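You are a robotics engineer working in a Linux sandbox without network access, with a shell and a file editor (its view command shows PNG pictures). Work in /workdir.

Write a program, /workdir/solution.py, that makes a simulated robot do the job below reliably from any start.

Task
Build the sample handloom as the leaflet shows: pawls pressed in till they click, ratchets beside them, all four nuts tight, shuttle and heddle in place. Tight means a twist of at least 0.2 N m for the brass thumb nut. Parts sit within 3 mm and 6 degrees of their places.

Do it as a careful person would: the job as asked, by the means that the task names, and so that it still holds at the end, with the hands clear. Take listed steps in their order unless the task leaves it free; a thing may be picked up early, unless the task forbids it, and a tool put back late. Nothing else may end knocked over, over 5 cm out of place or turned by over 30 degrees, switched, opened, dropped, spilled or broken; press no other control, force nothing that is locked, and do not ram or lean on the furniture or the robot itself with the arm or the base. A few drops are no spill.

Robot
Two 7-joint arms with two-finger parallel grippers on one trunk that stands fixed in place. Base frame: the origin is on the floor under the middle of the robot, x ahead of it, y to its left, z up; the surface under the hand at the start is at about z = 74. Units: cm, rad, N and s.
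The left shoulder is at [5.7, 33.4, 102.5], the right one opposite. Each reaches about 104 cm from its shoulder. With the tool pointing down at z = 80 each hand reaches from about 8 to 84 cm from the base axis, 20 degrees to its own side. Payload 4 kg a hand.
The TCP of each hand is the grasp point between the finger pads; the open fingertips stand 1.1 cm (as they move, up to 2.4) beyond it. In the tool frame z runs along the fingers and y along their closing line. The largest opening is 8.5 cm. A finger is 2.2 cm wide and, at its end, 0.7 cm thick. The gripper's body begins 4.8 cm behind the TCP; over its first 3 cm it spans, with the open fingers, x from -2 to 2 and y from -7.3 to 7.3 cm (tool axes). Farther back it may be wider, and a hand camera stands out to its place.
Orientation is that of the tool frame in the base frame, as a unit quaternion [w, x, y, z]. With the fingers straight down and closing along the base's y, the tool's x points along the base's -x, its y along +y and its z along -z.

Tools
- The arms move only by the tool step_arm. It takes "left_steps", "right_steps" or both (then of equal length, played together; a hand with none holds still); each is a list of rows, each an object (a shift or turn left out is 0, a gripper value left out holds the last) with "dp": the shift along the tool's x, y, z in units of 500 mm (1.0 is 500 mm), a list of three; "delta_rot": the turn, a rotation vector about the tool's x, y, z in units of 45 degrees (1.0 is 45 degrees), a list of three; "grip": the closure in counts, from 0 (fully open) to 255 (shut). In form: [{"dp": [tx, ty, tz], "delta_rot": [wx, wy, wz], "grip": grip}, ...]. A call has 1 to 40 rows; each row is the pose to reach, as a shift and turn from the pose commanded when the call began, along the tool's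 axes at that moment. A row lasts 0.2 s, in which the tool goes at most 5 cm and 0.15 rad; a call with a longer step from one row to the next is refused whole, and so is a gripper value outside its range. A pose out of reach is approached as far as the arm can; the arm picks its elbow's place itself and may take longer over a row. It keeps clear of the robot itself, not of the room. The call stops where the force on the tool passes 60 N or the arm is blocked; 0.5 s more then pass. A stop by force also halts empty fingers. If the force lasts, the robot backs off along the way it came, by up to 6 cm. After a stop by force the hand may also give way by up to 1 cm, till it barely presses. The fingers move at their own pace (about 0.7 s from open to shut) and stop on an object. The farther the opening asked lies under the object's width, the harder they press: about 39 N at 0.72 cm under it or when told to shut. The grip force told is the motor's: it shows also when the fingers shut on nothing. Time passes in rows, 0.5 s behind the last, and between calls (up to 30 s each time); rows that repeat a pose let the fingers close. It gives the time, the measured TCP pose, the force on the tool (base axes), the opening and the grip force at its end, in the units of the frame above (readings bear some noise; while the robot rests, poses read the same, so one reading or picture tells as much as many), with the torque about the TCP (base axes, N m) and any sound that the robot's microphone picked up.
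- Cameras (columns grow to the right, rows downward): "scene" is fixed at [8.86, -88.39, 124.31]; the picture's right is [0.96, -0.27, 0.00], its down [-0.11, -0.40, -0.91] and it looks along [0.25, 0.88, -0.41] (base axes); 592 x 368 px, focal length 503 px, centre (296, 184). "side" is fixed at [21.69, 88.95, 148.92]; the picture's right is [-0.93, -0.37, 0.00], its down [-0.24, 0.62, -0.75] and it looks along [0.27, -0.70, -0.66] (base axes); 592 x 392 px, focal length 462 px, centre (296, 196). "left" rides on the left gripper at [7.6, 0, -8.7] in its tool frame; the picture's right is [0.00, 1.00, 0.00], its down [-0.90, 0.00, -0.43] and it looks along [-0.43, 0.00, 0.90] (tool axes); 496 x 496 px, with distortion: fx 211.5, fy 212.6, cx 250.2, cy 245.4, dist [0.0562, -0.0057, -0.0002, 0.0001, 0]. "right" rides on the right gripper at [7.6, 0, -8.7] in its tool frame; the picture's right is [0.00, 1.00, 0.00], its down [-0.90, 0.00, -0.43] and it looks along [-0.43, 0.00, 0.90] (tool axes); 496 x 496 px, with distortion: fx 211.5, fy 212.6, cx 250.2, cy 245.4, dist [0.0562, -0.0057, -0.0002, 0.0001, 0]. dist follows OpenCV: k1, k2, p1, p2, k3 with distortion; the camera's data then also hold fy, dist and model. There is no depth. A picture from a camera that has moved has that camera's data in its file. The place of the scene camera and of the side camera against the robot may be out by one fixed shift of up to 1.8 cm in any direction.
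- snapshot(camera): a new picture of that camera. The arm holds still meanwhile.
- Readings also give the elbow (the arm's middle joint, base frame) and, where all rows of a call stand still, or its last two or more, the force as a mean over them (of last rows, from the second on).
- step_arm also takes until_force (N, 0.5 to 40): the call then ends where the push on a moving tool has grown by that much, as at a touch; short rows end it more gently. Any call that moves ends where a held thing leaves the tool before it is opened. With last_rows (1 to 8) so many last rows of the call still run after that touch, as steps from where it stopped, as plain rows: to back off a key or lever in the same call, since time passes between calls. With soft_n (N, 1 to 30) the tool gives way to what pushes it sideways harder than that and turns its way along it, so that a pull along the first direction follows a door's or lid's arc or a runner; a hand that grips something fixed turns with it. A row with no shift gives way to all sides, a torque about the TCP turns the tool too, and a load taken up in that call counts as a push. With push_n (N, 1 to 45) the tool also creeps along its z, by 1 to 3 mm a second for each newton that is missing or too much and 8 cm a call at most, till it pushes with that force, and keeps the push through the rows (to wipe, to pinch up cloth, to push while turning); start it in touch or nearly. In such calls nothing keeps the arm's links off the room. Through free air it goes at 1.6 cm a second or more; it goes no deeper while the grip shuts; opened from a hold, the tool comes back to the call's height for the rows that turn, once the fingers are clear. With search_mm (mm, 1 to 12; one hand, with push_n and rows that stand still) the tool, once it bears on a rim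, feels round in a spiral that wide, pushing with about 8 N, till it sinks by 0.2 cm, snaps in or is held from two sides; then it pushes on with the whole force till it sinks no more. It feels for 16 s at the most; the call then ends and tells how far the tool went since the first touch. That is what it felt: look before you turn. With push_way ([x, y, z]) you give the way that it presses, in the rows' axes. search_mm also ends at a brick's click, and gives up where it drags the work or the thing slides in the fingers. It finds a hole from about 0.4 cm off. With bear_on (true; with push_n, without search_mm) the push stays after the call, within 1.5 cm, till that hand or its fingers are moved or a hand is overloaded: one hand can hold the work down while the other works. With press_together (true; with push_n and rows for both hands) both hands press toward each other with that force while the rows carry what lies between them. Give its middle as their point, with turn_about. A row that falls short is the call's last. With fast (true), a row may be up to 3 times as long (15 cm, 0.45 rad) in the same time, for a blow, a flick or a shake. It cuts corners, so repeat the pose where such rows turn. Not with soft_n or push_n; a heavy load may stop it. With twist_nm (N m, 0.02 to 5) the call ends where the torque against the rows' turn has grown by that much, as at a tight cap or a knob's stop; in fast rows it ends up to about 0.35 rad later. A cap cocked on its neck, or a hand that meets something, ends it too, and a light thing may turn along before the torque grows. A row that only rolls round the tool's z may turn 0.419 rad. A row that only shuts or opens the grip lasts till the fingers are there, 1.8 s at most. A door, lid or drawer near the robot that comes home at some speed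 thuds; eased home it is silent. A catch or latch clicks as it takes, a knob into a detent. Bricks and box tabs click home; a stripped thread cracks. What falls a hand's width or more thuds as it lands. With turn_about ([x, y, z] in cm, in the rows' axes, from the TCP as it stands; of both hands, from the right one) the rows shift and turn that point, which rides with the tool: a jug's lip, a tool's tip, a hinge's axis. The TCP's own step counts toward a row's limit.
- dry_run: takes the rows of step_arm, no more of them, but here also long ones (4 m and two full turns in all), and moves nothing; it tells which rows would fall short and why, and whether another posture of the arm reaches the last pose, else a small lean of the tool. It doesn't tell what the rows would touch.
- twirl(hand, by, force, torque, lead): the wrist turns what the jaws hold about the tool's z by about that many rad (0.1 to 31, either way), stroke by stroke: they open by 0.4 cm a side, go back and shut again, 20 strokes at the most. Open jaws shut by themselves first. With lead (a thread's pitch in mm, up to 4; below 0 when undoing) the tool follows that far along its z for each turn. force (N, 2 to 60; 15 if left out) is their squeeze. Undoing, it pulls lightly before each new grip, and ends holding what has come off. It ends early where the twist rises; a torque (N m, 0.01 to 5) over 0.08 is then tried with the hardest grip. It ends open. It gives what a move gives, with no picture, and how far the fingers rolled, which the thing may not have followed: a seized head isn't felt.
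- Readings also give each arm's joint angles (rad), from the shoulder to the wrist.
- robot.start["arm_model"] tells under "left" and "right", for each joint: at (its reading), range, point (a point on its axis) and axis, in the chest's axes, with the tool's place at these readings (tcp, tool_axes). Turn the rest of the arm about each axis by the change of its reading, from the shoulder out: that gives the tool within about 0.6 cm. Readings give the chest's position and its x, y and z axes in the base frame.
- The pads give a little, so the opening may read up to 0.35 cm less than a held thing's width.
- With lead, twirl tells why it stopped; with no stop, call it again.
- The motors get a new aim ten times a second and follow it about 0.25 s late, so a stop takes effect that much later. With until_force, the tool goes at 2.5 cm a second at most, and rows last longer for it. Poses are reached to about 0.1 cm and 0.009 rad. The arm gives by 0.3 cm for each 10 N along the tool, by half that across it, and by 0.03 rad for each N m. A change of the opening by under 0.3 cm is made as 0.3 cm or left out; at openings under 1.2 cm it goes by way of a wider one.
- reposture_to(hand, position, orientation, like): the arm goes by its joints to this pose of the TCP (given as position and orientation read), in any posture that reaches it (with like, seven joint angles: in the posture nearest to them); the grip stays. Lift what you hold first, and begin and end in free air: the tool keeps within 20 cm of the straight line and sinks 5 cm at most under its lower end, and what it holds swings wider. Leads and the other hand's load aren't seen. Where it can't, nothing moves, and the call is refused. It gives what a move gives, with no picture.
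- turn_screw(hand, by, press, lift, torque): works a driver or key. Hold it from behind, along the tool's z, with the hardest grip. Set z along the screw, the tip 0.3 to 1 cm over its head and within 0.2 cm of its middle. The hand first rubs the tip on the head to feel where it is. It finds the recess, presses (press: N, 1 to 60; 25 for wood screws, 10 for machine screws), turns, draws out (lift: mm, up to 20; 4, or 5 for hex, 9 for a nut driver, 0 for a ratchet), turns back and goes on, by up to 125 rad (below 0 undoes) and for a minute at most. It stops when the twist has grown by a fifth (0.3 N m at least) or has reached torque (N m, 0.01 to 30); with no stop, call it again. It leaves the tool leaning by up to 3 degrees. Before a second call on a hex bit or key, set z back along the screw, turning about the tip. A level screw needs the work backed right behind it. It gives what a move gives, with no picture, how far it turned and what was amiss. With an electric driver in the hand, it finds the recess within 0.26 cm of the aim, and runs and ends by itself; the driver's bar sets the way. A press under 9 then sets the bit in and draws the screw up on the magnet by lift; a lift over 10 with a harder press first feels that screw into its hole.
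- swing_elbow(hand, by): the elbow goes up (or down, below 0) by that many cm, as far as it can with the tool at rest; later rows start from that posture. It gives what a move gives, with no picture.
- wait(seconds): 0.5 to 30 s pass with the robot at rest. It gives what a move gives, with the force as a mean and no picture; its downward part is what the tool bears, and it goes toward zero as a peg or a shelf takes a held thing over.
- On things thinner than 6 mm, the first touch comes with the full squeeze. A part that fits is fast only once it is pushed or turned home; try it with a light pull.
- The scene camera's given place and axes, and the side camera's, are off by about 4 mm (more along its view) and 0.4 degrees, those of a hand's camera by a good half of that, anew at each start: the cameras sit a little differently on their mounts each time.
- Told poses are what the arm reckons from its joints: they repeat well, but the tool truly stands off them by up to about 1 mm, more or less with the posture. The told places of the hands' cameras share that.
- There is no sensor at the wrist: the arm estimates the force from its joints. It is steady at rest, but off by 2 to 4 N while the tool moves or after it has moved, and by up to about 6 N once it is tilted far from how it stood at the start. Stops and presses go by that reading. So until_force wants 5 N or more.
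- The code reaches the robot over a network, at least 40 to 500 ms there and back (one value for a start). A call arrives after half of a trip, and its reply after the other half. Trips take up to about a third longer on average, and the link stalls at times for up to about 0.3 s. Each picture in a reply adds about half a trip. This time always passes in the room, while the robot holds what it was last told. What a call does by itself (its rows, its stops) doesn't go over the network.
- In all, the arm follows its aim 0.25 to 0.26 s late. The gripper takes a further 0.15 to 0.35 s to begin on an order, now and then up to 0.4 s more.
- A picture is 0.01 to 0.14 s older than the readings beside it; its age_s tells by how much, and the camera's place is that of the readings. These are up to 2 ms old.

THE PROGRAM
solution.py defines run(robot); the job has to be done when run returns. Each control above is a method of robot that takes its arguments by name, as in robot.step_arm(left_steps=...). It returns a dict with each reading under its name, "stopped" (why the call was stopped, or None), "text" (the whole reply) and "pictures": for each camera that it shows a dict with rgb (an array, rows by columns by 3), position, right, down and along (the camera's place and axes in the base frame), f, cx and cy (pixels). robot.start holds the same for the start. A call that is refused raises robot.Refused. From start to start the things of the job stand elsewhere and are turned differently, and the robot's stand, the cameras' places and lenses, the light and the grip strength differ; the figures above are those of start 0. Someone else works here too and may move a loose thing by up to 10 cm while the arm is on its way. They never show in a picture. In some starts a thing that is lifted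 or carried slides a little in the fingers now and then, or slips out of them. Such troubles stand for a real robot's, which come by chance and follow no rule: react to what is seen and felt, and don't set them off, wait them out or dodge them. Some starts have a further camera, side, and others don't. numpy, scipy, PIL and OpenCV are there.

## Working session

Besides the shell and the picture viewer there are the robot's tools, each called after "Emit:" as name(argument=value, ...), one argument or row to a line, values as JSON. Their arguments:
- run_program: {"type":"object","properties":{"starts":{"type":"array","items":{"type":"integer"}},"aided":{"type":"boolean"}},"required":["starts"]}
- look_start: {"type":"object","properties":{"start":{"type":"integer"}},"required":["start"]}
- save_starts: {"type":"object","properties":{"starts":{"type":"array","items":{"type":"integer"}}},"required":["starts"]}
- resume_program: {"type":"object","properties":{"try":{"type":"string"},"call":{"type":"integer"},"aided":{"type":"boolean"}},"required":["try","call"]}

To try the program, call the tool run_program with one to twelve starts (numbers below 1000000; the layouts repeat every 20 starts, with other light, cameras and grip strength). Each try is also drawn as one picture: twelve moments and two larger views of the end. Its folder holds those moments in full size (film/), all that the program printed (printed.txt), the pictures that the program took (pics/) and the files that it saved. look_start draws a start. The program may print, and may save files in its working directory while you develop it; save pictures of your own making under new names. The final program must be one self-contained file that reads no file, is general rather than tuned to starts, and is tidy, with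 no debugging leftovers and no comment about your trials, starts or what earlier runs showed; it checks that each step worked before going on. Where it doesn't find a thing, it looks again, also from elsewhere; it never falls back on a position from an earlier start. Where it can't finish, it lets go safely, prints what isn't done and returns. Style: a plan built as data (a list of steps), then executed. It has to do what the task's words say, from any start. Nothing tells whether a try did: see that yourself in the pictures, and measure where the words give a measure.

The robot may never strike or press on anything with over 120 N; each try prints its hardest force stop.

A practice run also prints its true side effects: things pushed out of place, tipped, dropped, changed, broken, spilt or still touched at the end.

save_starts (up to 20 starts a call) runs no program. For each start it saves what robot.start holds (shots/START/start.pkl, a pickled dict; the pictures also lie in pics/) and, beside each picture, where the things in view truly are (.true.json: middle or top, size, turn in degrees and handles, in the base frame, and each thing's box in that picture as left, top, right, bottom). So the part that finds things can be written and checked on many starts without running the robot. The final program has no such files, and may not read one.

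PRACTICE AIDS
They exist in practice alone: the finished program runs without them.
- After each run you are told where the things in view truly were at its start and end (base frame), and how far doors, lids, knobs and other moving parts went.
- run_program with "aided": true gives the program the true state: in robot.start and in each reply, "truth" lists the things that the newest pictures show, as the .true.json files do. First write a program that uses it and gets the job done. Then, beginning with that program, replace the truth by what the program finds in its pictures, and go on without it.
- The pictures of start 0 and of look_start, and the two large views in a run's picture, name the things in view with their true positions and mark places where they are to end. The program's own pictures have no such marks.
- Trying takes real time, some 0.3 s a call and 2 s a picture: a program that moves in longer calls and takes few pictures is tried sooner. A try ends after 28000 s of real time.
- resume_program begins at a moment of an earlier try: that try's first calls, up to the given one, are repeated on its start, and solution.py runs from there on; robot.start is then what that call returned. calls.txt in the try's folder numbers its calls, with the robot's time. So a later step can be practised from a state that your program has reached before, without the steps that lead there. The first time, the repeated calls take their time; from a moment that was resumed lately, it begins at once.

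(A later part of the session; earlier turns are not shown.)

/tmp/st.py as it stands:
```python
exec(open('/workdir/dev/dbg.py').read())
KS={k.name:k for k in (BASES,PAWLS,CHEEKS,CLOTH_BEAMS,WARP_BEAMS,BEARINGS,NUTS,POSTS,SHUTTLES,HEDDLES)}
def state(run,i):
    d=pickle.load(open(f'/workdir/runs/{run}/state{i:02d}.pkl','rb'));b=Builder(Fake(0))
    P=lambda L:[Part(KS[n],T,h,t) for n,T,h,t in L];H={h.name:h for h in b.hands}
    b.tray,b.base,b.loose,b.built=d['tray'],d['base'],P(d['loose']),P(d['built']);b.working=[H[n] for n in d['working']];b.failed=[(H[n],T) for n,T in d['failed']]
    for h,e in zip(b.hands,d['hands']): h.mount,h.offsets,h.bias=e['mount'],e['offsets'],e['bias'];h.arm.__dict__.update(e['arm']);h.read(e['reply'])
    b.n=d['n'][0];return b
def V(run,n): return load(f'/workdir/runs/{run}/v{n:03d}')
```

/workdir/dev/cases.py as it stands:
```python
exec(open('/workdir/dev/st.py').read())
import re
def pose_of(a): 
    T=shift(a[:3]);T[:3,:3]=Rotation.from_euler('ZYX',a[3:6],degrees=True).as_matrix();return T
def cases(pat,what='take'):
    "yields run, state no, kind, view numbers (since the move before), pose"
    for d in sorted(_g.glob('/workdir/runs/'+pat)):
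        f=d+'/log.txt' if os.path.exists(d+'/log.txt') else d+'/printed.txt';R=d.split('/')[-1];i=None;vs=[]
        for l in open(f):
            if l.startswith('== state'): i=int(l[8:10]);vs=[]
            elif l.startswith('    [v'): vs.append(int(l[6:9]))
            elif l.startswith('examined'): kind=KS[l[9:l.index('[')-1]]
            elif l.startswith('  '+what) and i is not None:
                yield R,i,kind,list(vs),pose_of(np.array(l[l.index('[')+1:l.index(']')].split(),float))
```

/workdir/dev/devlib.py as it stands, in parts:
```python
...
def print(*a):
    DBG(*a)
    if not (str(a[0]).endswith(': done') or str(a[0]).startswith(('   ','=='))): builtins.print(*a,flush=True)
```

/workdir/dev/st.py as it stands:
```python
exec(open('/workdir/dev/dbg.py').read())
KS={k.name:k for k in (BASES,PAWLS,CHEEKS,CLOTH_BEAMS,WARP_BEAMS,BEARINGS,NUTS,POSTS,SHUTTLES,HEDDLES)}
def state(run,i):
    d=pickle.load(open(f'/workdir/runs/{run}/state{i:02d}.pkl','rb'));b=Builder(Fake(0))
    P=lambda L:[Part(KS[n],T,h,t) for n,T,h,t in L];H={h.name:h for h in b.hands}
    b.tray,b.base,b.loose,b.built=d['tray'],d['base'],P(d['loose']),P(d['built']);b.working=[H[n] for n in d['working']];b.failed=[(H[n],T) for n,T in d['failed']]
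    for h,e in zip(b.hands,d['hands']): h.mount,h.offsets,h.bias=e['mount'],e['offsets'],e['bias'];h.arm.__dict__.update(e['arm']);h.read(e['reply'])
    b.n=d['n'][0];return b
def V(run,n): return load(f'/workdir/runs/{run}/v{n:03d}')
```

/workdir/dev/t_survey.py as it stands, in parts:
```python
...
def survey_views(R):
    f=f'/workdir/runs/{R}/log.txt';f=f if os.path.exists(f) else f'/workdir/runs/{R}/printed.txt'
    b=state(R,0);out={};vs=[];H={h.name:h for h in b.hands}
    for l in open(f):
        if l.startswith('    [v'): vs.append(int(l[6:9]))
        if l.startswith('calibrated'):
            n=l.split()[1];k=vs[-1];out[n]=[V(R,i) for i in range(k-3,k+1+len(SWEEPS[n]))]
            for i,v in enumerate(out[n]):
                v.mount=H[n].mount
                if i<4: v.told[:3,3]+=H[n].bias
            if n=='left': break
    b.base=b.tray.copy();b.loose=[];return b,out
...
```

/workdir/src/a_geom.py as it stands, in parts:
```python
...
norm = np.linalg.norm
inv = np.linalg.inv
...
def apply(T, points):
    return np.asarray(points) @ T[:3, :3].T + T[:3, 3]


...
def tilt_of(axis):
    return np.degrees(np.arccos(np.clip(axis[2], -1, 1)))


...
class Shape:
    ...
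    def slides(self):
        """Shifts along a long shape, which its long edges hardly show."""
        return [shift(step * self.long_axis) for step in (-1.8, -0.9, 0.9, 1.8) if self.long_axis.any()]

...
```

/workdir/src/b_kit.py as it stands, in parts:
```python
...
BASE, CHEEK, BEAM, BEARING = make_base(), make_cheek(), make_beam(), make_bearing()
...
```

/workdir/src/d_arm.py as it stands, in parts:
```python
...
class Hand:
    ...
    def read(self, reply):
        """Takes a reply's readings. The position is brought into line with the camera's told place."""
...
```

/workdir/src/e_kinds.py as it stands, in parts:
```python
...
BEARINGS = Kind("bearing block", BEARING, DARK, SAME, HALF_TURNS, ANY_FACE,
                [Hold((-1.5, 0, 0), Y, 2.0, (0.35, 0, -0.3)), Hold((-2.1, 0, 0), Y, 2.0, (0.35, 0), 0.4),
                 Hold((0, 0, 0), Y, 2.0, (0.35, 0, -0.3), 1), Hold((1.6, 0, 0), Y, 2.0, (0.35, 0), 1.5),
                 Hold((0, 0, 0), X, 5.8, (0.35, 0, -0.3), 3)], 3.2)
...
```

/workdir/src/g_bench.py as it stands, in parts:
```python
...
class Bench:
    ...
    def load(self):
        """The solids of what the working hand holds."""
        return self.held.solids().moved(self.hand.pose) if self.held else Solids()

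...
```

```bash
cd /workdir; for d in runs/019* runs/020*; do grep -n "left the tool" $d/log.txt | while IFS=: read n rest; do echo "== $d"; sed -n "$((n-6)),$((n+9))p" $d/log.txt | grep -v '^    \[v' | grep -v "^examined\|^  take" | cut -c1-175; done; done; head -3 runs/020_start43/calls.txt | cut -c1-200
```

```text
== runs/019_start40
move back left bearing block left True 2.05 [27.67 45.85 77.74 1.13 15 180] [52.53 18.5 84.45 0 15 180] (-1.50 0 0) 3.40
  held 2.02 [0 0.03 0 0.17 0.18 0.29] [1.5 0.7 -0.2]
    !c256 step_arm time_s: 483.8 | heard: thud | stopped in row 15 (left hand): the held thing left the tool; the commanded pose is now the measured one
back left bearing block: a bearing block slipped out of the left hand
found bearing block [49.41 29.48 75.46 0.53 0 0] 0.80
== runs/019_start40
move front left nut right True 0.04 [41.62 -18.95 77.74 60 0 180] [37.23 18.47 85.71 60.1 0 -180] (0 0 0) 3.96
  held 2.66 [-0.08 -0.02 0.06 -0.1 0.22 0.14] [-0.4 0.8 2.3]
    !c498 step_arm time_s: 1073.3 | stopped in row 3 (right hand): the held thing left the tool; the commanded pose is now the measured one
front left nut: a thumb nut slipped out of the right hand
found thumb nut [41.7 -18.93 75.62 66.15 5.11 0] 0.80
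== runs/019_start40
move front left nut right False 3.37 [32.3 -34.26 77.65 44.52 3.07 -178.22] [26.45 7.05 77.71 30.08 0 180] (0 0 0) 3.96
  held 2.66 [-0.09 0.02 0.01 0.04 -0.11 -0.18] [-1.9 0.9 1]
    !c535 step_arm time_s: 1140.2 | stopped in row 4 (right hand): the held thing left the tool; the commanded pose is now the measured one
front left nut: a thumb nut slipped out of the right hand
found thumb nut [26.6 7.22 75.62 -144.07 7.98 0] 0.78
== runs/020_start43
move back pawl left True 0.54 [32.47 -10.56 79.85 1.46 -5.21 178.98] [56.45 -11.89 80.25 90.14 0 180] (0 0 0.40) 2.60
  held 1.19 [0.01 -0.01 0.09 -0.26 -0.24 0.09] [-1.9 -1.9 1]
  ref
    !c72 step_arm time_s: 130.3 | stopped in row 3 (left hand): the held thing left the tool; the commanded pose is now the measured one
back pawl: a pawl slipped out of the left hand
found pawl [33.25 -11.05 79.3 5.25 0 0] 0.78
== runs/020_start43
move back left nut right True 0.37 [54.47 -42.2 77.61 60 0 180] [56.71 13.45 85.71 59.05 0 180] (0 0 0) 3.96
  held 2.64 [0.03 0.02 -0.01 -0.1 -0.27 -0.24] [-0.4 0.4 0.7]
  ref
    !c415 step_arm time_s: 721.3 | stopped in row 3 (right hand): the held thing left the tool; the commanded pose is now the measured one
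back left nut: a thumb nut slipped out of the right hand
found thumb nut [54.35 -42.14 75.55 0 0 0] 0.73
== runs/020_start57
move heddle left True 0.67 [59.5 30.55 84.45 -179.85 -0.01 -179.99] [58.81 2.15 92.05 91.37 0 -180] (0 0 3.70) 2.60
  held 1.22 [-0.04 -0.01 -0.01 -0.07 -0.24 -0.24] [0.2 0 2.7]
  ref
    !c778 step_arm time_s: 2034.1 | stopped in row 3 (left hand): the held thing left the tool; the commanded pose is now the measured one
heddle: a heddle slipped out of the left hand
== runs/020_start59
move back left nut right True 0.06 [43.1 -48.36 77.62 60 0 -180] [51.71 8.66 85.71 58.7 0 180] (0 0 0) 3.96
  held 2.52 [0.01 -0.05 0.02 0.26 0 0] [-1 -0.1 -0.3]
  ref
    !c373 step_arm time_s: 674.4 | heard: thud | stopped in row 12 (right hand): the held thing left the tool; the commanded pose is now the measured one
back left nut: a thumb nut slipped out of the right hand
found thumb nut [54.71 -29.47 75.54 0 0 0] 0.92
== runs/020_start66
move front left nut right True 0.05 [61.56 -42.29 77.56 -30 0 180] [41.62 13.75 85.71 -29.69 0 180] (0 0 0) 3.96
  held 2.56 [-0.04 0 0.08 -0.35 -0.03 0.11] [-2.7 0.8 1.3]
  ref
    !c500 step_arm time_s: 1001.1 | stopped in row 5 (right hand): the held thing left the tool; the commanded pose is now the measured one
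front left nut: a thumb nut slipped out of the right hand
found thumb nut [61.56 -42.57 75.4 0 0 0] 0.83
1 5.2 s step_arm
2 6.9 s step_arm
3 7.1 s snapshot
```

```bash
cd /workdir; cat > dev/slides.py <<'E'
exec(open('/workdir/dev/cases.py').read())
TN={'pawl':'ratchet pawl','cheek':'loom cheek','warp beam':'warp beam','cloth beam':'cloth beam','bearing block':'bearing block','thumb nut':'brass thumb nut','heddle block':'heddle block','shuttle':'orange stick shuttle','heddle':'rigid heddle'}
def raw_d(R,n): return pickle.load(open(f'/workdir/runs/{R}/v{n:03d}.pkl','rb'))
def carries(pat):
    "run, kind, [(view no, label, true shift in tool axes since ref, true tilt, believed shift, believed tilt)]"
    for d in sorted(_g.glob('/workdir/runs/'+pat)):
        R=d.split('/')[-1];L=open(d+'/log.txt').read().split('\n');cur=None
        for i,l in enumerate(L):
            if not l.startswith('    [v'): continue
            n=int(l[6:9]);D=raw_d(R,n)
            if L[i-1].startswith('  ref') or not D['held']:
                if cur: yield R,kind,cur
                cur=None
            if not D['held']: continue
            kind=KS[D['held'][0]];P=D['tool']@D['held'][1];c=apply(P,(0,-1.45,0) if kind.shape is BEAM else (0,0,0))
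            t=min([t for t in D['truth'] or [] if t['name']==TN[kind.name]],key=lambda t:norm(t['centre']-c),default=None)
            if t is not None and norm(t['centre']-c)>2.5: t=None
            if L[i-1].startswith('  ref'): cur=[];H0=D['held'][1];off=None if t is None else t['centre']-c;c0=apply(inv(D['tool']),c)
            if cur is None: continue
            P0=D['tool']@H0
            cur.append((n,L[i-1].strip()[:3] if L[i-1].strip()[:3] in('ref','bot') else 'aim',None if t is None or off is None else apply(inv(D['tool']),t['centre']-off)-c0,t and t['tilt'],round(tilt_of(P0[:3,2])),L[i+1].strip() if 'in hand' in L[i+1] else ''))
        if cur: yield R,kind,cur
if 'lib' not in globals():
  tot=0
  for R,kind,cur in carries(sys.argv[1]):
    tot+=1
    odd=[c for c in cur if c[2] is not None and c[1]=='aim' and (norm(c[2][[0,2]])>0.2 or kind.shape is not BEAM and min(abs(c[3]-c[4]),abs(180-c[3]-c[4]))>1.5) or c[5].count('(')>1]
    if odd:
        print(R[-2:],kind.name)
        for c in cur[1:]: print('    ',c[0],c[1],None if c[2] is None else c[2].round(2),c[3],c[4],c[5][8:])
  print(tot)
E
python3 dev/slides.py '020*' | cut -c1-150
```

```text
42 warp beam
     64 aim [-0.02 -0.03 -0.02] 90 170 ([0 0 0.02] 0.42) ([0.4 -0.05 0.34] 0.63) 76
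     65 aim [-0.06 -0.01  0.04] 89 170 ([0 0 0] 0.65) 72
     66 bot [ 0.01 -0.04 -0.05] 90 170 
42 cloth beam
     73 aim [-0.05 -0.07 -0.  ] 90 180 ([0 0 -0.01] 0.32) ([-0.08 0.02 1.14] 0.59) 98
     74 aim [-0.04 -0.09 -0.03] 89 179 ([0 0 -0.01] 0.64) 100
     75 bot [-0.11 -0.08 -0.05] 91 178 
42 bearing block
     90 aim [0.07 0.07 0.05] 2 0 ([-0.01 -0.01 0] 0.70) 57
     91 bot [ 0.04  0.04 -0.01] 2 0 
42 bearing block
     106 aim [ 0.06  0.01 -0.06] 2 0 ([0 0 -0.01] 0.72) 53
     107 bot [ 0.07 -0.   -0.1 ] 1 0 
42 thumb nut
     163 aim None None 30 ([0 0 0] 0.52) ([0.07 0.04 -2.32] 0.75) 45
     164 bot None None 32 
42 heddle block
     256 aim [-0.11 -0.09 -0.  ] 3 0 ([0.01 0.01 -0.01] 0.63) 53
     257 bot [-0.07 -0.03 -0.03] 3 0 
42 shuttle
     271 aim [ 0.05 -0.07  0.07] 1 0 ([0 0 -0.02] 0.46) ([0.03 -0.03 -0.22] 0.77) 128
     272 aim [-0.05 -0.02  0.06] 0 0 ([0 0 0] 0.76) 127
     273 bot [-0.03 -0.02  0.01] 0 0 
43 pawl
     43 aim [-0.03  0.03 -0.04] 0 0 ([0 0 0.01] 0.67) 15
     44 aim [0.   0.01 0.07] 1 1 ([0 0 0] 0.41) ([0.1 0.07 -1.14] 0.71) 13
     45 bot [0.03 0.08 0.09] 1 1 
43 pawl
     50 aim [ 0.01  0.01 -0.01] 0 0 ([0 0 0] 0.61) 15
     51 aim [ 0.01  0.04 -0.  ] 0 0 ([0 0 0] 0.50) ([0.02 0.04 -1.28] 0.72) 13
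     52 bot [-0.04  0.04  0.01] 1 1 
43 warp beam
     73 aim [-0.1  -0.08 -0.  ] 90 180 ([0 0 0.01] 0.33) ([-0.12 -0.11 0.3] 0.79) 74
     74 aim [-0.16 -0.01 -0.01] 90 180 ([0 0 -0.01] 0.80) 74
     75 bot [-0.12 -0.04 -0.05] 90 178 
43 bearing block
     129 aim [-0.03 -0.05  0.1 ] 2 0 ([0 0 -0.01] 0.61) 66
     130 bot [-0.03 -0.12  0.02] 0 0 
43 thumb nut
     170 aim [-0.05 -0.03  0.01] 2 0 ([0.01 0 -0.01] 0.57) 56
     171 bot [-0.09  0.   -0.  ] 2 0 
45 cloth beam
     88 aim [ 0.02 -0.   -0.02] 90 180 ([0 0 0] 0.39) ([0.01 -0.06 0.28] 0.72) 72
     89 aim [ 0.07 -0.08 -0.03] 90 180 ([0 0 0] 0.77) 71
     90 bot [-0.02 -0.04 -0.04] 90 180 
45 bearing block
     105 aim [-0.08  0.11  0.01] 2 0 ([-0.02 -0.01 0.01] 0.78) 58
     106 bot [-0.07  0.04  0.  ] 3 0 
45 bearing block
     147 aim [-0.02 -0.14 -0.04] 2 0 ([-0.01 -0.01 -0.01] 0.51) 76
     148 bot [ 0.01 -0.07 -0.  ] 1 1 
45 thumb nut
     194 aim [-0.02 -0.01 -0.01] 2 0 ([0.01 0.01 -0.01] 0.59) 50
     195 bot [-0.08  0.    0.  ] 2 0 
45 shuttle
     241 aim [ 0.01  0.05 -0.04] 0 0 ([0 0 0.01] 0.38) ([0.03 0.04 0.79] 0.67) 109
     242 aim [-0.04 -0.   -0.04] 1 1 ([0 0 -0.01] 0.70) 111
     243 bot [-0.01 -0.03 -0.12] 0 0 
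51 bearing block
     108 aim [ 0.05 -0.02 -0.14] 3 0 ([0 0 0] 0.74) 66
     109 bot [-0.06  0.   -0.14] 1 1 
51 bearing block
     130 aim [-0.01  0.06  0.07] 2 0 ([0 0 0.01] 0.65) 68
     131 bot [ 0.   -0.03  0.06] 1 1 
51 heddle block
     220 aim [-0.76  0.08 -0.3 ] 41 0 ([0 0 0] 0.29) 105
     221 aim [-0.76  0.02 -0.23] 41 0 ([0 0 0] 0.26) 105
     222 bot [-0.82 -0.01 -0.32] 41 0 
51 heddle block
     237 aim [-0.03 -0.09 -0.02] 2 0 ([-0.01 -0.01 0.02] 0.66) 67
     238 aim [-0.03 -0.04 -0.05] 1 0 ([-0.01 0 0.01] 0.66) 67
     239 bot [-0.04 -0.1   0.04] 1 0 
51 heddle block
     246 aim [ 0.18  0.04 -0.05] 90 90 ([0 0 0.01] 0.48) ([0.08 0.04 -0.5] 0.77) 77
     247 aim [ 0.12 -0.05 -0.04] 91 91 ([0 0 0.01] 0.79) 77
     248 bot [ 0.2   0.01 -0.06] 90 90 
51 heddle block
     281 aim [ 0.1  -0.02 -0.12] 2 0 ([-0.01 0 0] 0.64) 53
     282 bot [ 0.1   0.02 -0.08] 1 0 
56 warp beam
     64 aim [-0.09 -0.16  0.04] 90 180 ([0 0 -0.01] 0.42) ([-0.07 -0.05 0.19] 0.74) 70
     65 bot [-0.12 -0.11 -0.09] 90 179 
56 cloth beam
     72 aim [-0.01 -0.16 -0.03] 90 0 ([-0.01 0 0] 0.44) 92
     73 aim [-0.09 -0.13 -0.02] 90 0 ([0 0 0] 0.46) ([-0.19 -0.04 2.02] 0.64) 92
     74 bot [-0.04 -0.13  0.01] 90 2 
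56 thumb nut
     153 aim [-0.06 -0.13  0.02] 2 0 ([0 0 0] 0.56) 50
     154 bot [-0.05 -0.05  0.01] 2 0 
56 shuttle
     216 aim [ 0.02 -0.04 -0.07] 0 0 ([0.01 0 0.01] 0.48) ([0.04 -0.02 -0.17] 0.72) 112
     217 aim [-0.   -0.02 -0.04] 0 0 ([0 0 0] 0.74) 111
     218 bot [-0.03  0.03  0.01] 0 0 
57 pawl
     30 aim [-0.04 -0.08 -0.03] 0 0 ([-0.01 -0.01 0.01] 0.40) ([-0.05 -0.03 -0.32] 0.58) 17
     31 aim [-0.05  0.04 -0.04] 1 1 ([0 0 0] 0.57) 13
     32 bot [-0.04  0.01 -0.04] 1 1 
57 warp beam
     60 aim [-0.03 -0.08 -0.03] 90 170 ([0 0 0] 0.33) ([-0.15 0.01 1.81] 0.57) 85
     61 aim [-0.03 -0.11 -0.02] 88 170 ([0 0 -0.01] 0.60) 87
     62 bot [-0.03 -0.06 -0.01] 90 169 
57 cloth beam
     82 aim [ 0.01 -0.15  0.04] 90 180 ([-0.01 0 0] 0.43) ([-0.08 0.01 1.37] 0.69) 84
     83 aim [ 0.11 -0.07  0.04] 89 179 ([0 0 -0.02] 0.70) 88
     84 bot [ 0.02 -0.05 -0.03] 90 178 
57 bearing block
     115 aim [-0.06  0.1   0.02] 10 0 ([0 0 0.01] 0.63) 66
     116 bot [-0.06 -0.01 -0.14] 3 1 
57 shuttle
     206 aim [ 0.07 -0.01  0.03] 0 0 ([0 0 0.01] 0.29) ([0.22 0.17 -3.08] 0.58) 126
     207 aim [-0.01 -0.03  0.11] 3 3 ([0 0 -0.01] 0.58) 124
     208 bot [ 0.04 -0.02  0.08] 0 3 
57 shuttle
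     220 aim [ 0.09  0.04 -0.09] 0 0 ([0 0 0.02] 0.50) ([0.02 -0.06 -0.09] 0.73) 119
     221 aim [ 0.    0.   -0.07] 1 0 ([0 0 0] 0.73) 117
     222 bot [ 0.    0.08 -0.06] 0 0 
59 cheek
     67 aim [-0.02  0.    0.57] 0 0 ([0.01 0.01 -0.01] 0.36) ([0.01 0.29 -1.15] 0.54) 153
     68 bot [-0.06  0.05  0.59] 0 1 
59 cloth beam
     84 aim [ 0.02 -0.01  0.01] 90 180 ([-0.01 0 -0.01] 0.43) ([-0.08 -0.02 1.06] 0.67) 80
     85 aim [-0.08  0.02  0.04] 89 179 ([0 0 -0.02] 0.69) 82
     86 bot [-0.01  0.05 -0.11] 90 175 
59 bearing block
     109 aim [-0.06 -0.02  0.05] 4 0 ([0.01 0.01 0] 0.68) 56
     110 bot [ 0.04 -0.02 -0.02] 0 0 
59 thumb nut
     169 aim [-0.03 -0.03 -0.03] 2 0 ([0 0 0] 0.60) 50
     170 bot [-0.03 -0.03 -0.01] 2 0 
59 heddle block
     195 aim [-0.19  0.01 -0.03] 93 91 ([0.01 0 -0.01] 0.36) ([-0.15 -0.15 2.44] 0.72) 75
     196 aim [-0.01 -0.03 -1.22] 93 88 ([-0.01 -0.01 0.01] 0.28) 75
     197 bot [ 0.05 -0.01 -1.19] 92 87 
66 pawl
     67 aim [ 0.03 -0.07 -0.  ] 0 0 ([0 0 -0.01] 0.68) 15
     68 aim [-0.04 -0.03  0.03] 0 0 ([0 0 0] 0.51) ([-0.05 -0.02 -1.72] 0.71) 13
     69 bot [-0.01 -0.01  0.02] 1 2 
66 cheek
     82 aim [0.   0.02 0.71] 1 1 ([0 0 -0.02] 0.39) ([-0.02 0.57 -0.25] 0.67) 158
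     83 bot [-0.06  0.12  0.68] 0 0 
66 warp beam
     90 aim [-0.01  0.    0.25] 89 180 ([0 0 0.01] 0.42) ([-0.05 0 0.27] 0.66) 80
     91 aim [-0.02  0.02  0.23] 89 180 ([0 0 -0.01] 0.61) 80
     92 bot [0.   0.06 0.15] 90 176 
66 cloth beam
     99 aim [ 0.09  0.05 -0.06] 90 0 ([0 0 0.02] 0.38) ([-0.09 -0.12 1.92] 0.57) 103
     100 aim [ 0.06  0.06 -0.07] 92 2 ([0 0 0] 0.58) 101
     101 bot [ 0.09  0.15 -0.1 ] 90 1 
66 bearing block
     121 aim [-0.02  0.09  0.  ] 3 0 ([0 0 0] 0.65) 58
     122 bot [-0.03  0.07 -0.01] 3 1 
173
```

```bash
cd /workdir; cat > /tmp/a.py <<'E'
lib=1;exec(open('/workdir/dev/slides.py').read())
for R,kind,cur in carries('020*'):
    if kind is BEARINGS:
        L=open(f'/workdir/runs/{R}/log.txt').read().split('\n');i=[j for j,l in enumerate(L) if l.startswith('    [v%03d'%cur[0][0])][0]
        mv=[l for l in L[:i] if l.startswith('move')][-1];a=mv.split('[');j=i
        while not (L[j].endswith('done') or ': ' in L[j][:40] and L[j][0]!=' ' or L[j].startswith('move')): j+=1
        D=raw_d(R,cur[0][0]);H=D['held'][1]
        print(R[-2:],cur[0][0],a[1].split()[4],a[1].split()[5][:-1],a[2].split()[4],a[2].split()[5],mv.split('] ')[-1],L[i-2].split()[1],'tilt',[c[3] for c in cur],'|',' '.join(l[2]+l[l.index('['):l.index(']')+1] for l in L[i:j] if l.startswith(('  low','  sea'))),'|',' '.join(l[10:].rsplit(' ',1)[0] for l in L[i:j] if l.startswith('  confirm'))[-45:],'' if L[j].endswith('done') else 'XX')
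E
python3 /tmp/a.py | cut -c1-220
```

```text
42 81 0 179.99 0 -180] (-1.50 0 0) 3.40 1.98 tilt [0, 0, 0] | l[-0 -0.02 -0.07] | [-0.21 1.23 -1.72] [-0.04 0.01 -0.05] 0.72 
42 89 -1.78 179.15 0 180] (-1.50 0 0) 3.40 1.98 tilt [0, 2, 2] | l[0.04 -0.08 1.46] s[0.13 -0.1 0.06] | [-0.05 -1.32 0.87] [0.11 -0.05 -0.05] 0.82 
42 97 -15 180 -15 -180] (-2.10 0 0) 3.40 1.98 tilt [0, 0, 0] | l[-0.01 0.01 0.02] | [-0.73 0.58 -1.83] [0.05 -0.01 -0.09] 0.75 
42 105 5.73 165.44 15 180] (-2.10 0 0) 3.40 1.98 tilt [16, 2, 1] | l[-0.01 -0.05 2.93] s[0.09 -0.04 1.42] s[0.16 -0.11 0.02] | [0.26 -0.79 0.94] [0.1 -0.1 -0.06] 0.80 
43 104 0 180 0 -180] (-1.50 0 0) 3.40 2.03 tilt [0, 0, 0] | l[-0.04 -0.03 2.76] s[-0.33 0.1 1.27] s[-0.33 -0.02 -0.14] | [-0.52 2.46 -0.81] [-0.17 -0.04 -0.07] 0.74 
43 112 -0.01 180 0 180] (-1.50 0 0) 3.40 2.00 tilt [0, 0, 0] | l[-0.03 -0.02 -0.02] | [-0.76 -1.12 0.28] [-0.05 0.01 -0.02] 0.84 
43 120 0 -180 0 -180] (-2.10 0 0) 3.40 2.00 tilt [0, 0, 1] | l[-0.01 -0.1 2.83] s[-0.19 -0.05 -0.08] | [1.64 0.75 -0.82] [-0.17 0 -0.08] 0.73 
43 128 -0.01 179.99 0 180] (-2.10 0 0) 3.40 2.00 tilt [0, 2, 0] | l[-0.01 -0.07 0.03] | [-0.48 0.28 -0.47] [0.05 -0.06 -0.02] 0.79 
45 96 0 -180 0 180] (-1.50 0 0) 3.40 2.00 tilt [0, 0, 0] | l[-0.07 -0.01 2.79] s[-0.12 0.02 1.34] s[-0.28 0.01 -0.08] | [0.05 2.89 -0.38] [-0.09 0.05 0.02] 0.64 
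45 104 -2.19 -178.92 0 180] (-1.50 0 0) 3.40 2.00 tilt [0, 2, 3] | l[0.06 0.02 0.33] | ] 0.64 [-0.1 1.85 4.04] [0.04 0.02 0.27] 0.66 XX
45 117 -1.86 175.33 0 -180] (-1.50 0 0) 3.40 2.00 tilt [5, 1, 1] | l[0.02 0.02 0.36] |  0.73 [-0.37 1.66 4.71] [0.09 0.01 0.26] 0.72 XX
45 130 -2.25 175.9 0 -180] (-1.50 0 0) 3.40 2.00 tilt [4, 1, 6] | l[-0.05 -0.03 2.75] s[-0.02 0.02 1.17] s[0.08 0.29 -0.08] | [1.84 0.84 1.34] [0.17 -0.05 0.01] 0.69 
45 138 -15 180 -15 -180] (-2.10 0 0) 3.40 2.00 tilt [0, 0, 0] | l[-0.07 0.03 1.27] s[-0.39 0.06 -0.07] | [0.65 0.71 -2.21] [-0.1 0.03 -0.01] 0.68 
45 146 -4.87 179.49 0 -180] (0 0 0) 7.20 5.80 tilt [0, 2, 1] | l[0.03 -0 1.31] s[0.16 -0.03 -0.05] | [0.74 -0.82 -0.44] [0.1 -0.09 -0.1] 0.80 
51 107 0 -180 0 180] (-1.50 0 0) 3.40 2.00 tilt [0, 3, 1] | l[0.03 0.01 1.35] s[-0.29 0.1 -0.02] | [0.33 -0.43 -0.56] [-0.08 0.07 -0.02] 0.72 
51 115 -0.01 180 0 180] (-1.50 0 0) 3.40 2.00 tilt [0, 1, 4] | l[0.08 -0.02 0.33] | 0.67 [0.05 2.67 -5.17] [0.12 -0.01 0.35] 0.71 XX
51 129 -2.05 -174.16 0 -180] (-1.50 0 0) 3.40 2.00 tilt [6, 2, 1] | l[-0 0.04 2.91] s[0.11 -0.01 -0.06] | [0.38 0.03 1] [0.03 0.03 0.06] 0.63 
51 137 -14.99 -180 -15 -180] (-2.10 0 0) 3.40 2.00 tilt [0, 0, 0] | l[0.04 0.02 -0.05] | [0.12 -1.25 0.58] [-0 0.05 0.04] 0.73 
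51 167 -15 179.99 -15 -180] (-2.10 0 0) 3.40 2.00 tilt [0, 0, 0] | l[0.04 0.02 1.37] s[0.06 -0.06 -0.05] | [-0.33 0.5 3.4] [0.01 0.03 0.09] 0.68 
56 80 0 179.99 0 180] (-1.50 0 0) 3.40 2.01 tilt [0, 0, 0] | l[0.06 0.06 0.03] | [0.04 0.44 -0.26] [-0.02 0.02 -0.01] 0.80 
56 88 0 -180 0 180] (-1.50 0 0) 3.40 2.01 tilt [0, 0, 0] | l[0.05 -0.04 -0.05] | [-0.73 0.54 -0.05] [0.06 -0.02 -0.04] 0.76 
56 96 -29.99 -180 -30 -180] (-1.50 0 0) 3.40 2.01 tilt [0, 0, 0] | l[0.02 -0.01 1.35] s[-0.13 -0.02 0.05] | [0.35 0.25 -1.19] [-0.09 0.02 -0.07] 0.82 
56 104 0.01 180 0 180] (0 0 0) 7.20 5.79 tilt [0, 0, 0] | l[0.08 0.03 -0.01] | [-0.54 0.75 0.15] [0.03 -0.03 -0.12] 0.80 
57 90 0 180 0 180] (-1.50 0 0) 3.40 2.01 tilt [0, 0, 0] | l[0.06 0.05 2.71] s[0.05 0.05 1.19] s[-0.33 0 -0.23] | [-1.93 1.27 0.04] [-0.06 -0.13 -0.05] 0.61 
57 98 -0.01 -180 0 180] (-1.50 0 0) 3.40 2.01 tilt [0, 0, 0] | l[0.04 -0.04 2.76] s[0.03 -0.05 1.29] s[-0.46 -0.07 -0.13] | [-0.63 -0.66 -0.39] [0.05 0.08 -0.08] 0.79 
57 106 15 180 15 -180] (-2.10 0 0) 3.40 2.01 tilt [0, 0, 0] | l[-0.06 -0.04 1.4] s[-0.17 0.02 0.4] s[-0.21 -0.08 -0.01] | [1.05 0.98 0.83] [-0.05 -0.03 -0.11] 0.75 
57 114 0 -170 0 180] (-2.10 0 0) 3.40 2.09 tilt [0, 10, 3] | l[-0.03 -0.06 1.71] s[-0.02 -0.02 -0.2] | [-0.24 0.29 -1.07] [-0.02 -0.04 0.01] 0.77 
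59 92 0 -180 0 -180] (-1.50 0 0) 3.40 2.02 tilt [0, 0, 0] | l[0 -0.09 0.42] s[0.03 0.09 -0.15] | [-0.51 -0.7 -0.12] [-0.03 0.07 -0.02] 0.84 
59 100 -0.01 179.99 0 180] (-1.50 0 0) 3.40 2.02 tilt [0, 0, 0] | l[-0.02 0.04 -0.04] | [-0.37 -0.77 0.5] [0.06 0.07 -0.03] 0.82 
59 108 -15 180 -15 180] (-2.10 0 0) 3.40 2.02 tilt [0, 4, 0] | l[-0.01 -0.08 -0.1] | [0.62 -0.64 0.6] [-0.01 -0.05 -0.08] 0.78 
59 116 35.86 -179.55 0 -180] (0 0 0) 7.20 5.80 tilt [36, 0, 0] | l[-0.03 0.05 2.87] s[0.17 0.08 1.26] s[-0.05 0.25 -0.08] | [-0.33 0.9 0.01] [0.09 0.01 0.13] 0.67 
66 107 0 180 0 180] (-1.50 0 0) 3.40 2.04 tilt [0, 1, 2] | l[-0.05 -0.04 0.41] s[-0.42 0.04 0.21] |  0.73 [1.22 -2.45 4.02] [-0.1 0.06 0.21] 0.69 XX
66 120 0.64 175.61 0 -180] (-1.50 0 0) 3.40 2.00 tilt [5, 3, 3] | l[-0.01 -0 2.92] s[-0.13 0.04 0.06] | [0.76 2.17 0.07] [-0.11 0.05 -0.03] 0.75 
66 128 0 -180 0 180] (-1.50 0 0) 3.40 2.00 tilt [0, 0, 1] | l[0.06 -0.03 0.54] s[-0.05 0.07 -0.12] | [-0.27 -0.36 0.8] [0.02 0.05 -0.05] 0.70 
66 136 0.99 -179.31 0 -180] (-2.10 0 0) 3.40 2.00 tilt [0, 0, 1] | l[0.02 0.03 0.01] | [1.59 -0.32 -1.49] [-0.08 0.03 -0.08] 0.71 
66 145 6.73 -157.98 15 180] (-2.10 0 0) 3.40 2.00 tilt [25, 1, 1] | l[-0.02 -0.06 2.89] s[0.08 -0.08 1.35] s[0.09 -0.09 -0.03] | [-1.21 -0.65 1.55] [0.03 -0.04 -0.07] 0.78 
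```

```bash
cd /workdir; show(){ awk "/== state$2/,/== state$3/" runs/020_start$1/log.txt | sed 's/^    \[\(v[0-9]*\) c[0-9]*\]/\1/' | grep -v '^  ref\|^  bottom\|^time' | cut -c1-${4:-170} | awk '/^v[0-9]+$/{if(!p)printf "%s-",$0; p=$0; next} {if(p)printf "%s ",p; p=""; print}'; }; declare -f show > dev/show.sh; sed -i 's/020_start\$1/*$1/' dev/show.sh; show 42 11 12 | head -12; show 42 15 16
```

```text
== state11 at call 423
v127-v128 examined thumb nut [54.92 -40.29 74.71 0 0 0] 0.81 2
move front left nut right True 0.67 [54.92 -40.29 76.82 90 0 180] [54.23 17.25 85.71 90.29 0 -180] (0 0 0) 3.96
v129-v129   take right [54.92 -40.28 74.71 -90 0 -180] by [0 0 0 0 0 0] 0.54 0.00 63
front left nut: the thumb nut is no longer where it was
v130-v132   base [61.53 5.77 76.4 0.45] by [0.04 -0.02 0.17] 0.67 3280
v133-v134 examined thumb nut [70.04 -36.02 75.59 0 0 0] 0.71 2
move front left nut right True 0.63 [70.04 -36.02 77.69 120 0 180] [54.24 17.21 85.71 120.45 0 180] (0 0 0) 3.96
v135-v135   take right [70.03 -36.01 75.57 120 0 0] by [0.01 0 -0.02 0 0 0] 0.70 0.65 79
  held 2.72 [-0.01 0.1 -0.04 -0.16 0.02 -0.25] [-4.6 -0.3 2]
v136-v137   in hand ([0.01 0.01 0] 0.58) 55
  base [61.5 5.77 76.4 0.59] by [-0.02 0 0.14] 0.66 627
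== state15 at call 641
v193-v194 examined heddle block [75.87 44.73 76.2 67.26 47.28 -24.26] 0.41 2
v195-v195 examined heddle block [75.87 44.89 76.52 66.6 48.68 -26.89] 0.39 3
found heddle block [71.33 36.15 75.88 38.95 90 36.83] 0.53
A heddle block is no longer where it was.
v196-v197 examined heddle block [71.3 36.14 75.96 92.18 90 87.12] 0.47 2
v198-v198 examined heddle block [71.41 35.58 75.79 -44.69 90 -50.85] 0.45 3
A heddle block is no longer where it was.
v199-v202 found heddle block [75.76 45.13 76.64 159.11 -66.94 -79.16] 0.46
v203-v204 examined heddle block [75.64 45.2 76.33 33.3 -73.35 44.76] 0.44 2
v205-v205 examined heddle block [75.66 45.22 76.46 140.5 -74.49 -59.78] 0.36 3
found heddle block [74.32 44.15 75.6 179.76 0 89.99] 0.56
move right heddle block left False 18.93 [74.32 45.25 77.32 -90.24 0.01 -180] [53.45 -17.34 77.52 149.88 0 -180] (0 0 1.10) 5.00
v206-v206   take left [74.31 44.15 75.62 179.83 0 89.99] by [0 0.02 0 0 0.07 0] 0.52 0.39 68
  held 4.42 [0.01 -0.16 -0.02 -0.01 0.33 0] [1.6 1.9 -1.2]
right heddle block: the heddle block is not squarely between the fingers
v207-v209   base [61.13 5.77 76.4 1.62] by [-0.02 0.07 0.07] 0.69 3698
v210-v211 examined heddle block [74.36 44.47 76.83 179.41 0.94 51.01] 0.70 2
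v212-v212 examined heddle block [74.25 44.19 75.8 179.85 -0.3 87.06] 0.48 3
A heddle block is no longer where it was.
v213-v216 found heddle block [75.3 47.17 74.71 90.08 0 -89.99] 0.57
v217-v218 examined heddle block [75.27 46.99 74.94 90.75 7.74 -77.51] 0.48 2
v219-v219 examined heddle block [73.93 47.2 73.77 90.02 0 90] 0.73 3
found heddle block [74.86 46.8 76.94 63.93 86.95 -116.87] 0.45
move right heddle block left False 20.30 [73.71 46.67 79.14 0.77 -1.38 -177.27] [51.55 -17.35 78.83 30.92 0 -180] (0 0 1.10) 3.40
v220-v220   take left [74.86 46.79 76.93 64.23 86.4 -116.85] by [0.01 0.01 0 -0.49 0.23 -0.28] 0.42 0.28 74
right heddle block: the heddle block is no longer where it was
v221-v223   base [61.1 5.77 76.4 1.58] by [-0.03 -0.01 -0.05] 0.71 3834
v224-v225 examined heddle block [74.53 47.35 76.75 116.87 70.9 -64.44] 0.51 2
v226-v226 examined heddle block [74.78 46.87 77.16 86.55 84.56 -93.1] 0.41 3
A heddle block is no longer where it was.
v227-v230 found heddle block [75.78 44.25 76.43 -132.79 89.99 138.67] 0.46
v231-v232 examined heddle block [75.93 44.14 76.81 -100.3 84.06 169.82] 0.45 2
v233-v233 examined heddle block [75.83 44.32 76.33 90.85 90 1.59] 0.36 3
found heddle block [73.51 44.19 76.59 145.35 -89.99 123.96] 0.43
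move right heddle block left False 20.47 [73.51 44.19 78.43 -0.69 -0.01 180] [52.5 -16.79 78.44 149.43 0 -180] (0 0 0) 6.80
v234-v234   take left [73.51 44.21 76.55 145.43 -89.99 123.99] by [-0.04 0 0.02 0 0 0.11] 0.38 0.20 75
right heddle block: the heddle block is no longer where it was
v235-v237   base [61.13 5.76 76.4 1.58] by [0.03 0 0] 0.72 3724
v238-v250 found shuttle [64.44 -28.57 76.29 90.11 0.01 0.02] 0.73
found heddle block [75.11 44.67 76.59 97.05 63.24 6.85] 0.44
v251-v252 examined heddle block [75.14 45.13 76.63 88.3 61.49 -0.53] 0.44 2
v253-v253 examined heddle block [74.96 44.12 76.47 97.52 62.9 8.15] 0.38 3
found heddle block [74.34 44.39 77.1 179 1.48 49.14] 0.68
move right heddle block left False 6.00 [74.29 45.35 79.53 -91.11 -4.14 -178.51] [57.29 -18.78 79.81 -179.88 45 -180] (0 0 1.10) 5.00
v254-v254   take left [74.32 44.45 77.04 179.2 0.74 47.19] by [0.01 -0.09 0.01 0.69 -0.33 -1.96] 0.73 0.70 78
  held 3.58 [0.04 -0.05 0 0.16 -0.09 -0.08] [-1.4 0 -0.4]
v255-v256   in hand ([0.01 0.01 -0.01] 0.63) 53
  lowered [-0.01 -0.09 -0.05] [-0.2 3.2 0.3]
v257-v259 examined heddle block [58.75 -18.86 77.53 91.05 0 0] 0.73 2
move right heddle block right True 0.47 [58.75 -18.86 80.35 1.05 0 180] [61.45 -5.73 85.62 91.58 0 -180] (0 0 1.10) 5.00
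v260-v260   take right [58.73 -18.87 77.51 90.94 0 0] by [-0.01 0.01 -0.02 -0.1 0 0] 0.75 0.76 124
  held 3.58 [-0.01 -0.02 -0.02 0.25 -0.11 0.23] [-2.4 2.3 0.3]
v261-v262   in hand ([0 0 -0.01] 0.51) 107
  base [61.19 5.73 76.4 1.72] by [0.06 -0.04 0.14] 0.64 864
v263-v263   in hand ([0 0 -0.01] 0.54) 107
  base [61.19 5.74 76.4 1.75] by [-0.01 0.01 0.04] 0.61 791
  lowered [0.01 0.05 1.24] [-3 1.4 0.1]
  searched [-0.1 0 0.11] the right tool went since the first touch: [-0.08, -0.08, -1.14] | stopped in row 3 (right hand): it sank and bears again, or is held from two si
v264-v265   base [61.2 5.71 76.4 1.75] by [0.01 -0.03 0] 0.61 796
v266-v266   base [61.28 5.79 76.4 1.7] by [0.08 0.08 -0.05] 0.58 810
  confirm [-0.77 -0.18 -0.48] [-0.06 -0.03 0.01] 0.73 242
right heddle block: done
== state16 at call 852
```

```bash
cd /workdir; ls; wc -l src/*
```

```text
__pycache__
dev
pics
runs
shots
solution.py
src
start0
tab.py
v
  274 src/a_geom.py
  115 src/b_kit.py
  175 src/c_vision.py
  213 src/d_arm.py
   89 src/e_kinds.py
  193 src/f_find.py
  187 src/g_bench.py
  212 src/h_plan.py
  184 src/i_look.py
  378 src/j_build.py
   42 src/k_leaflet.py
 2062 total
```

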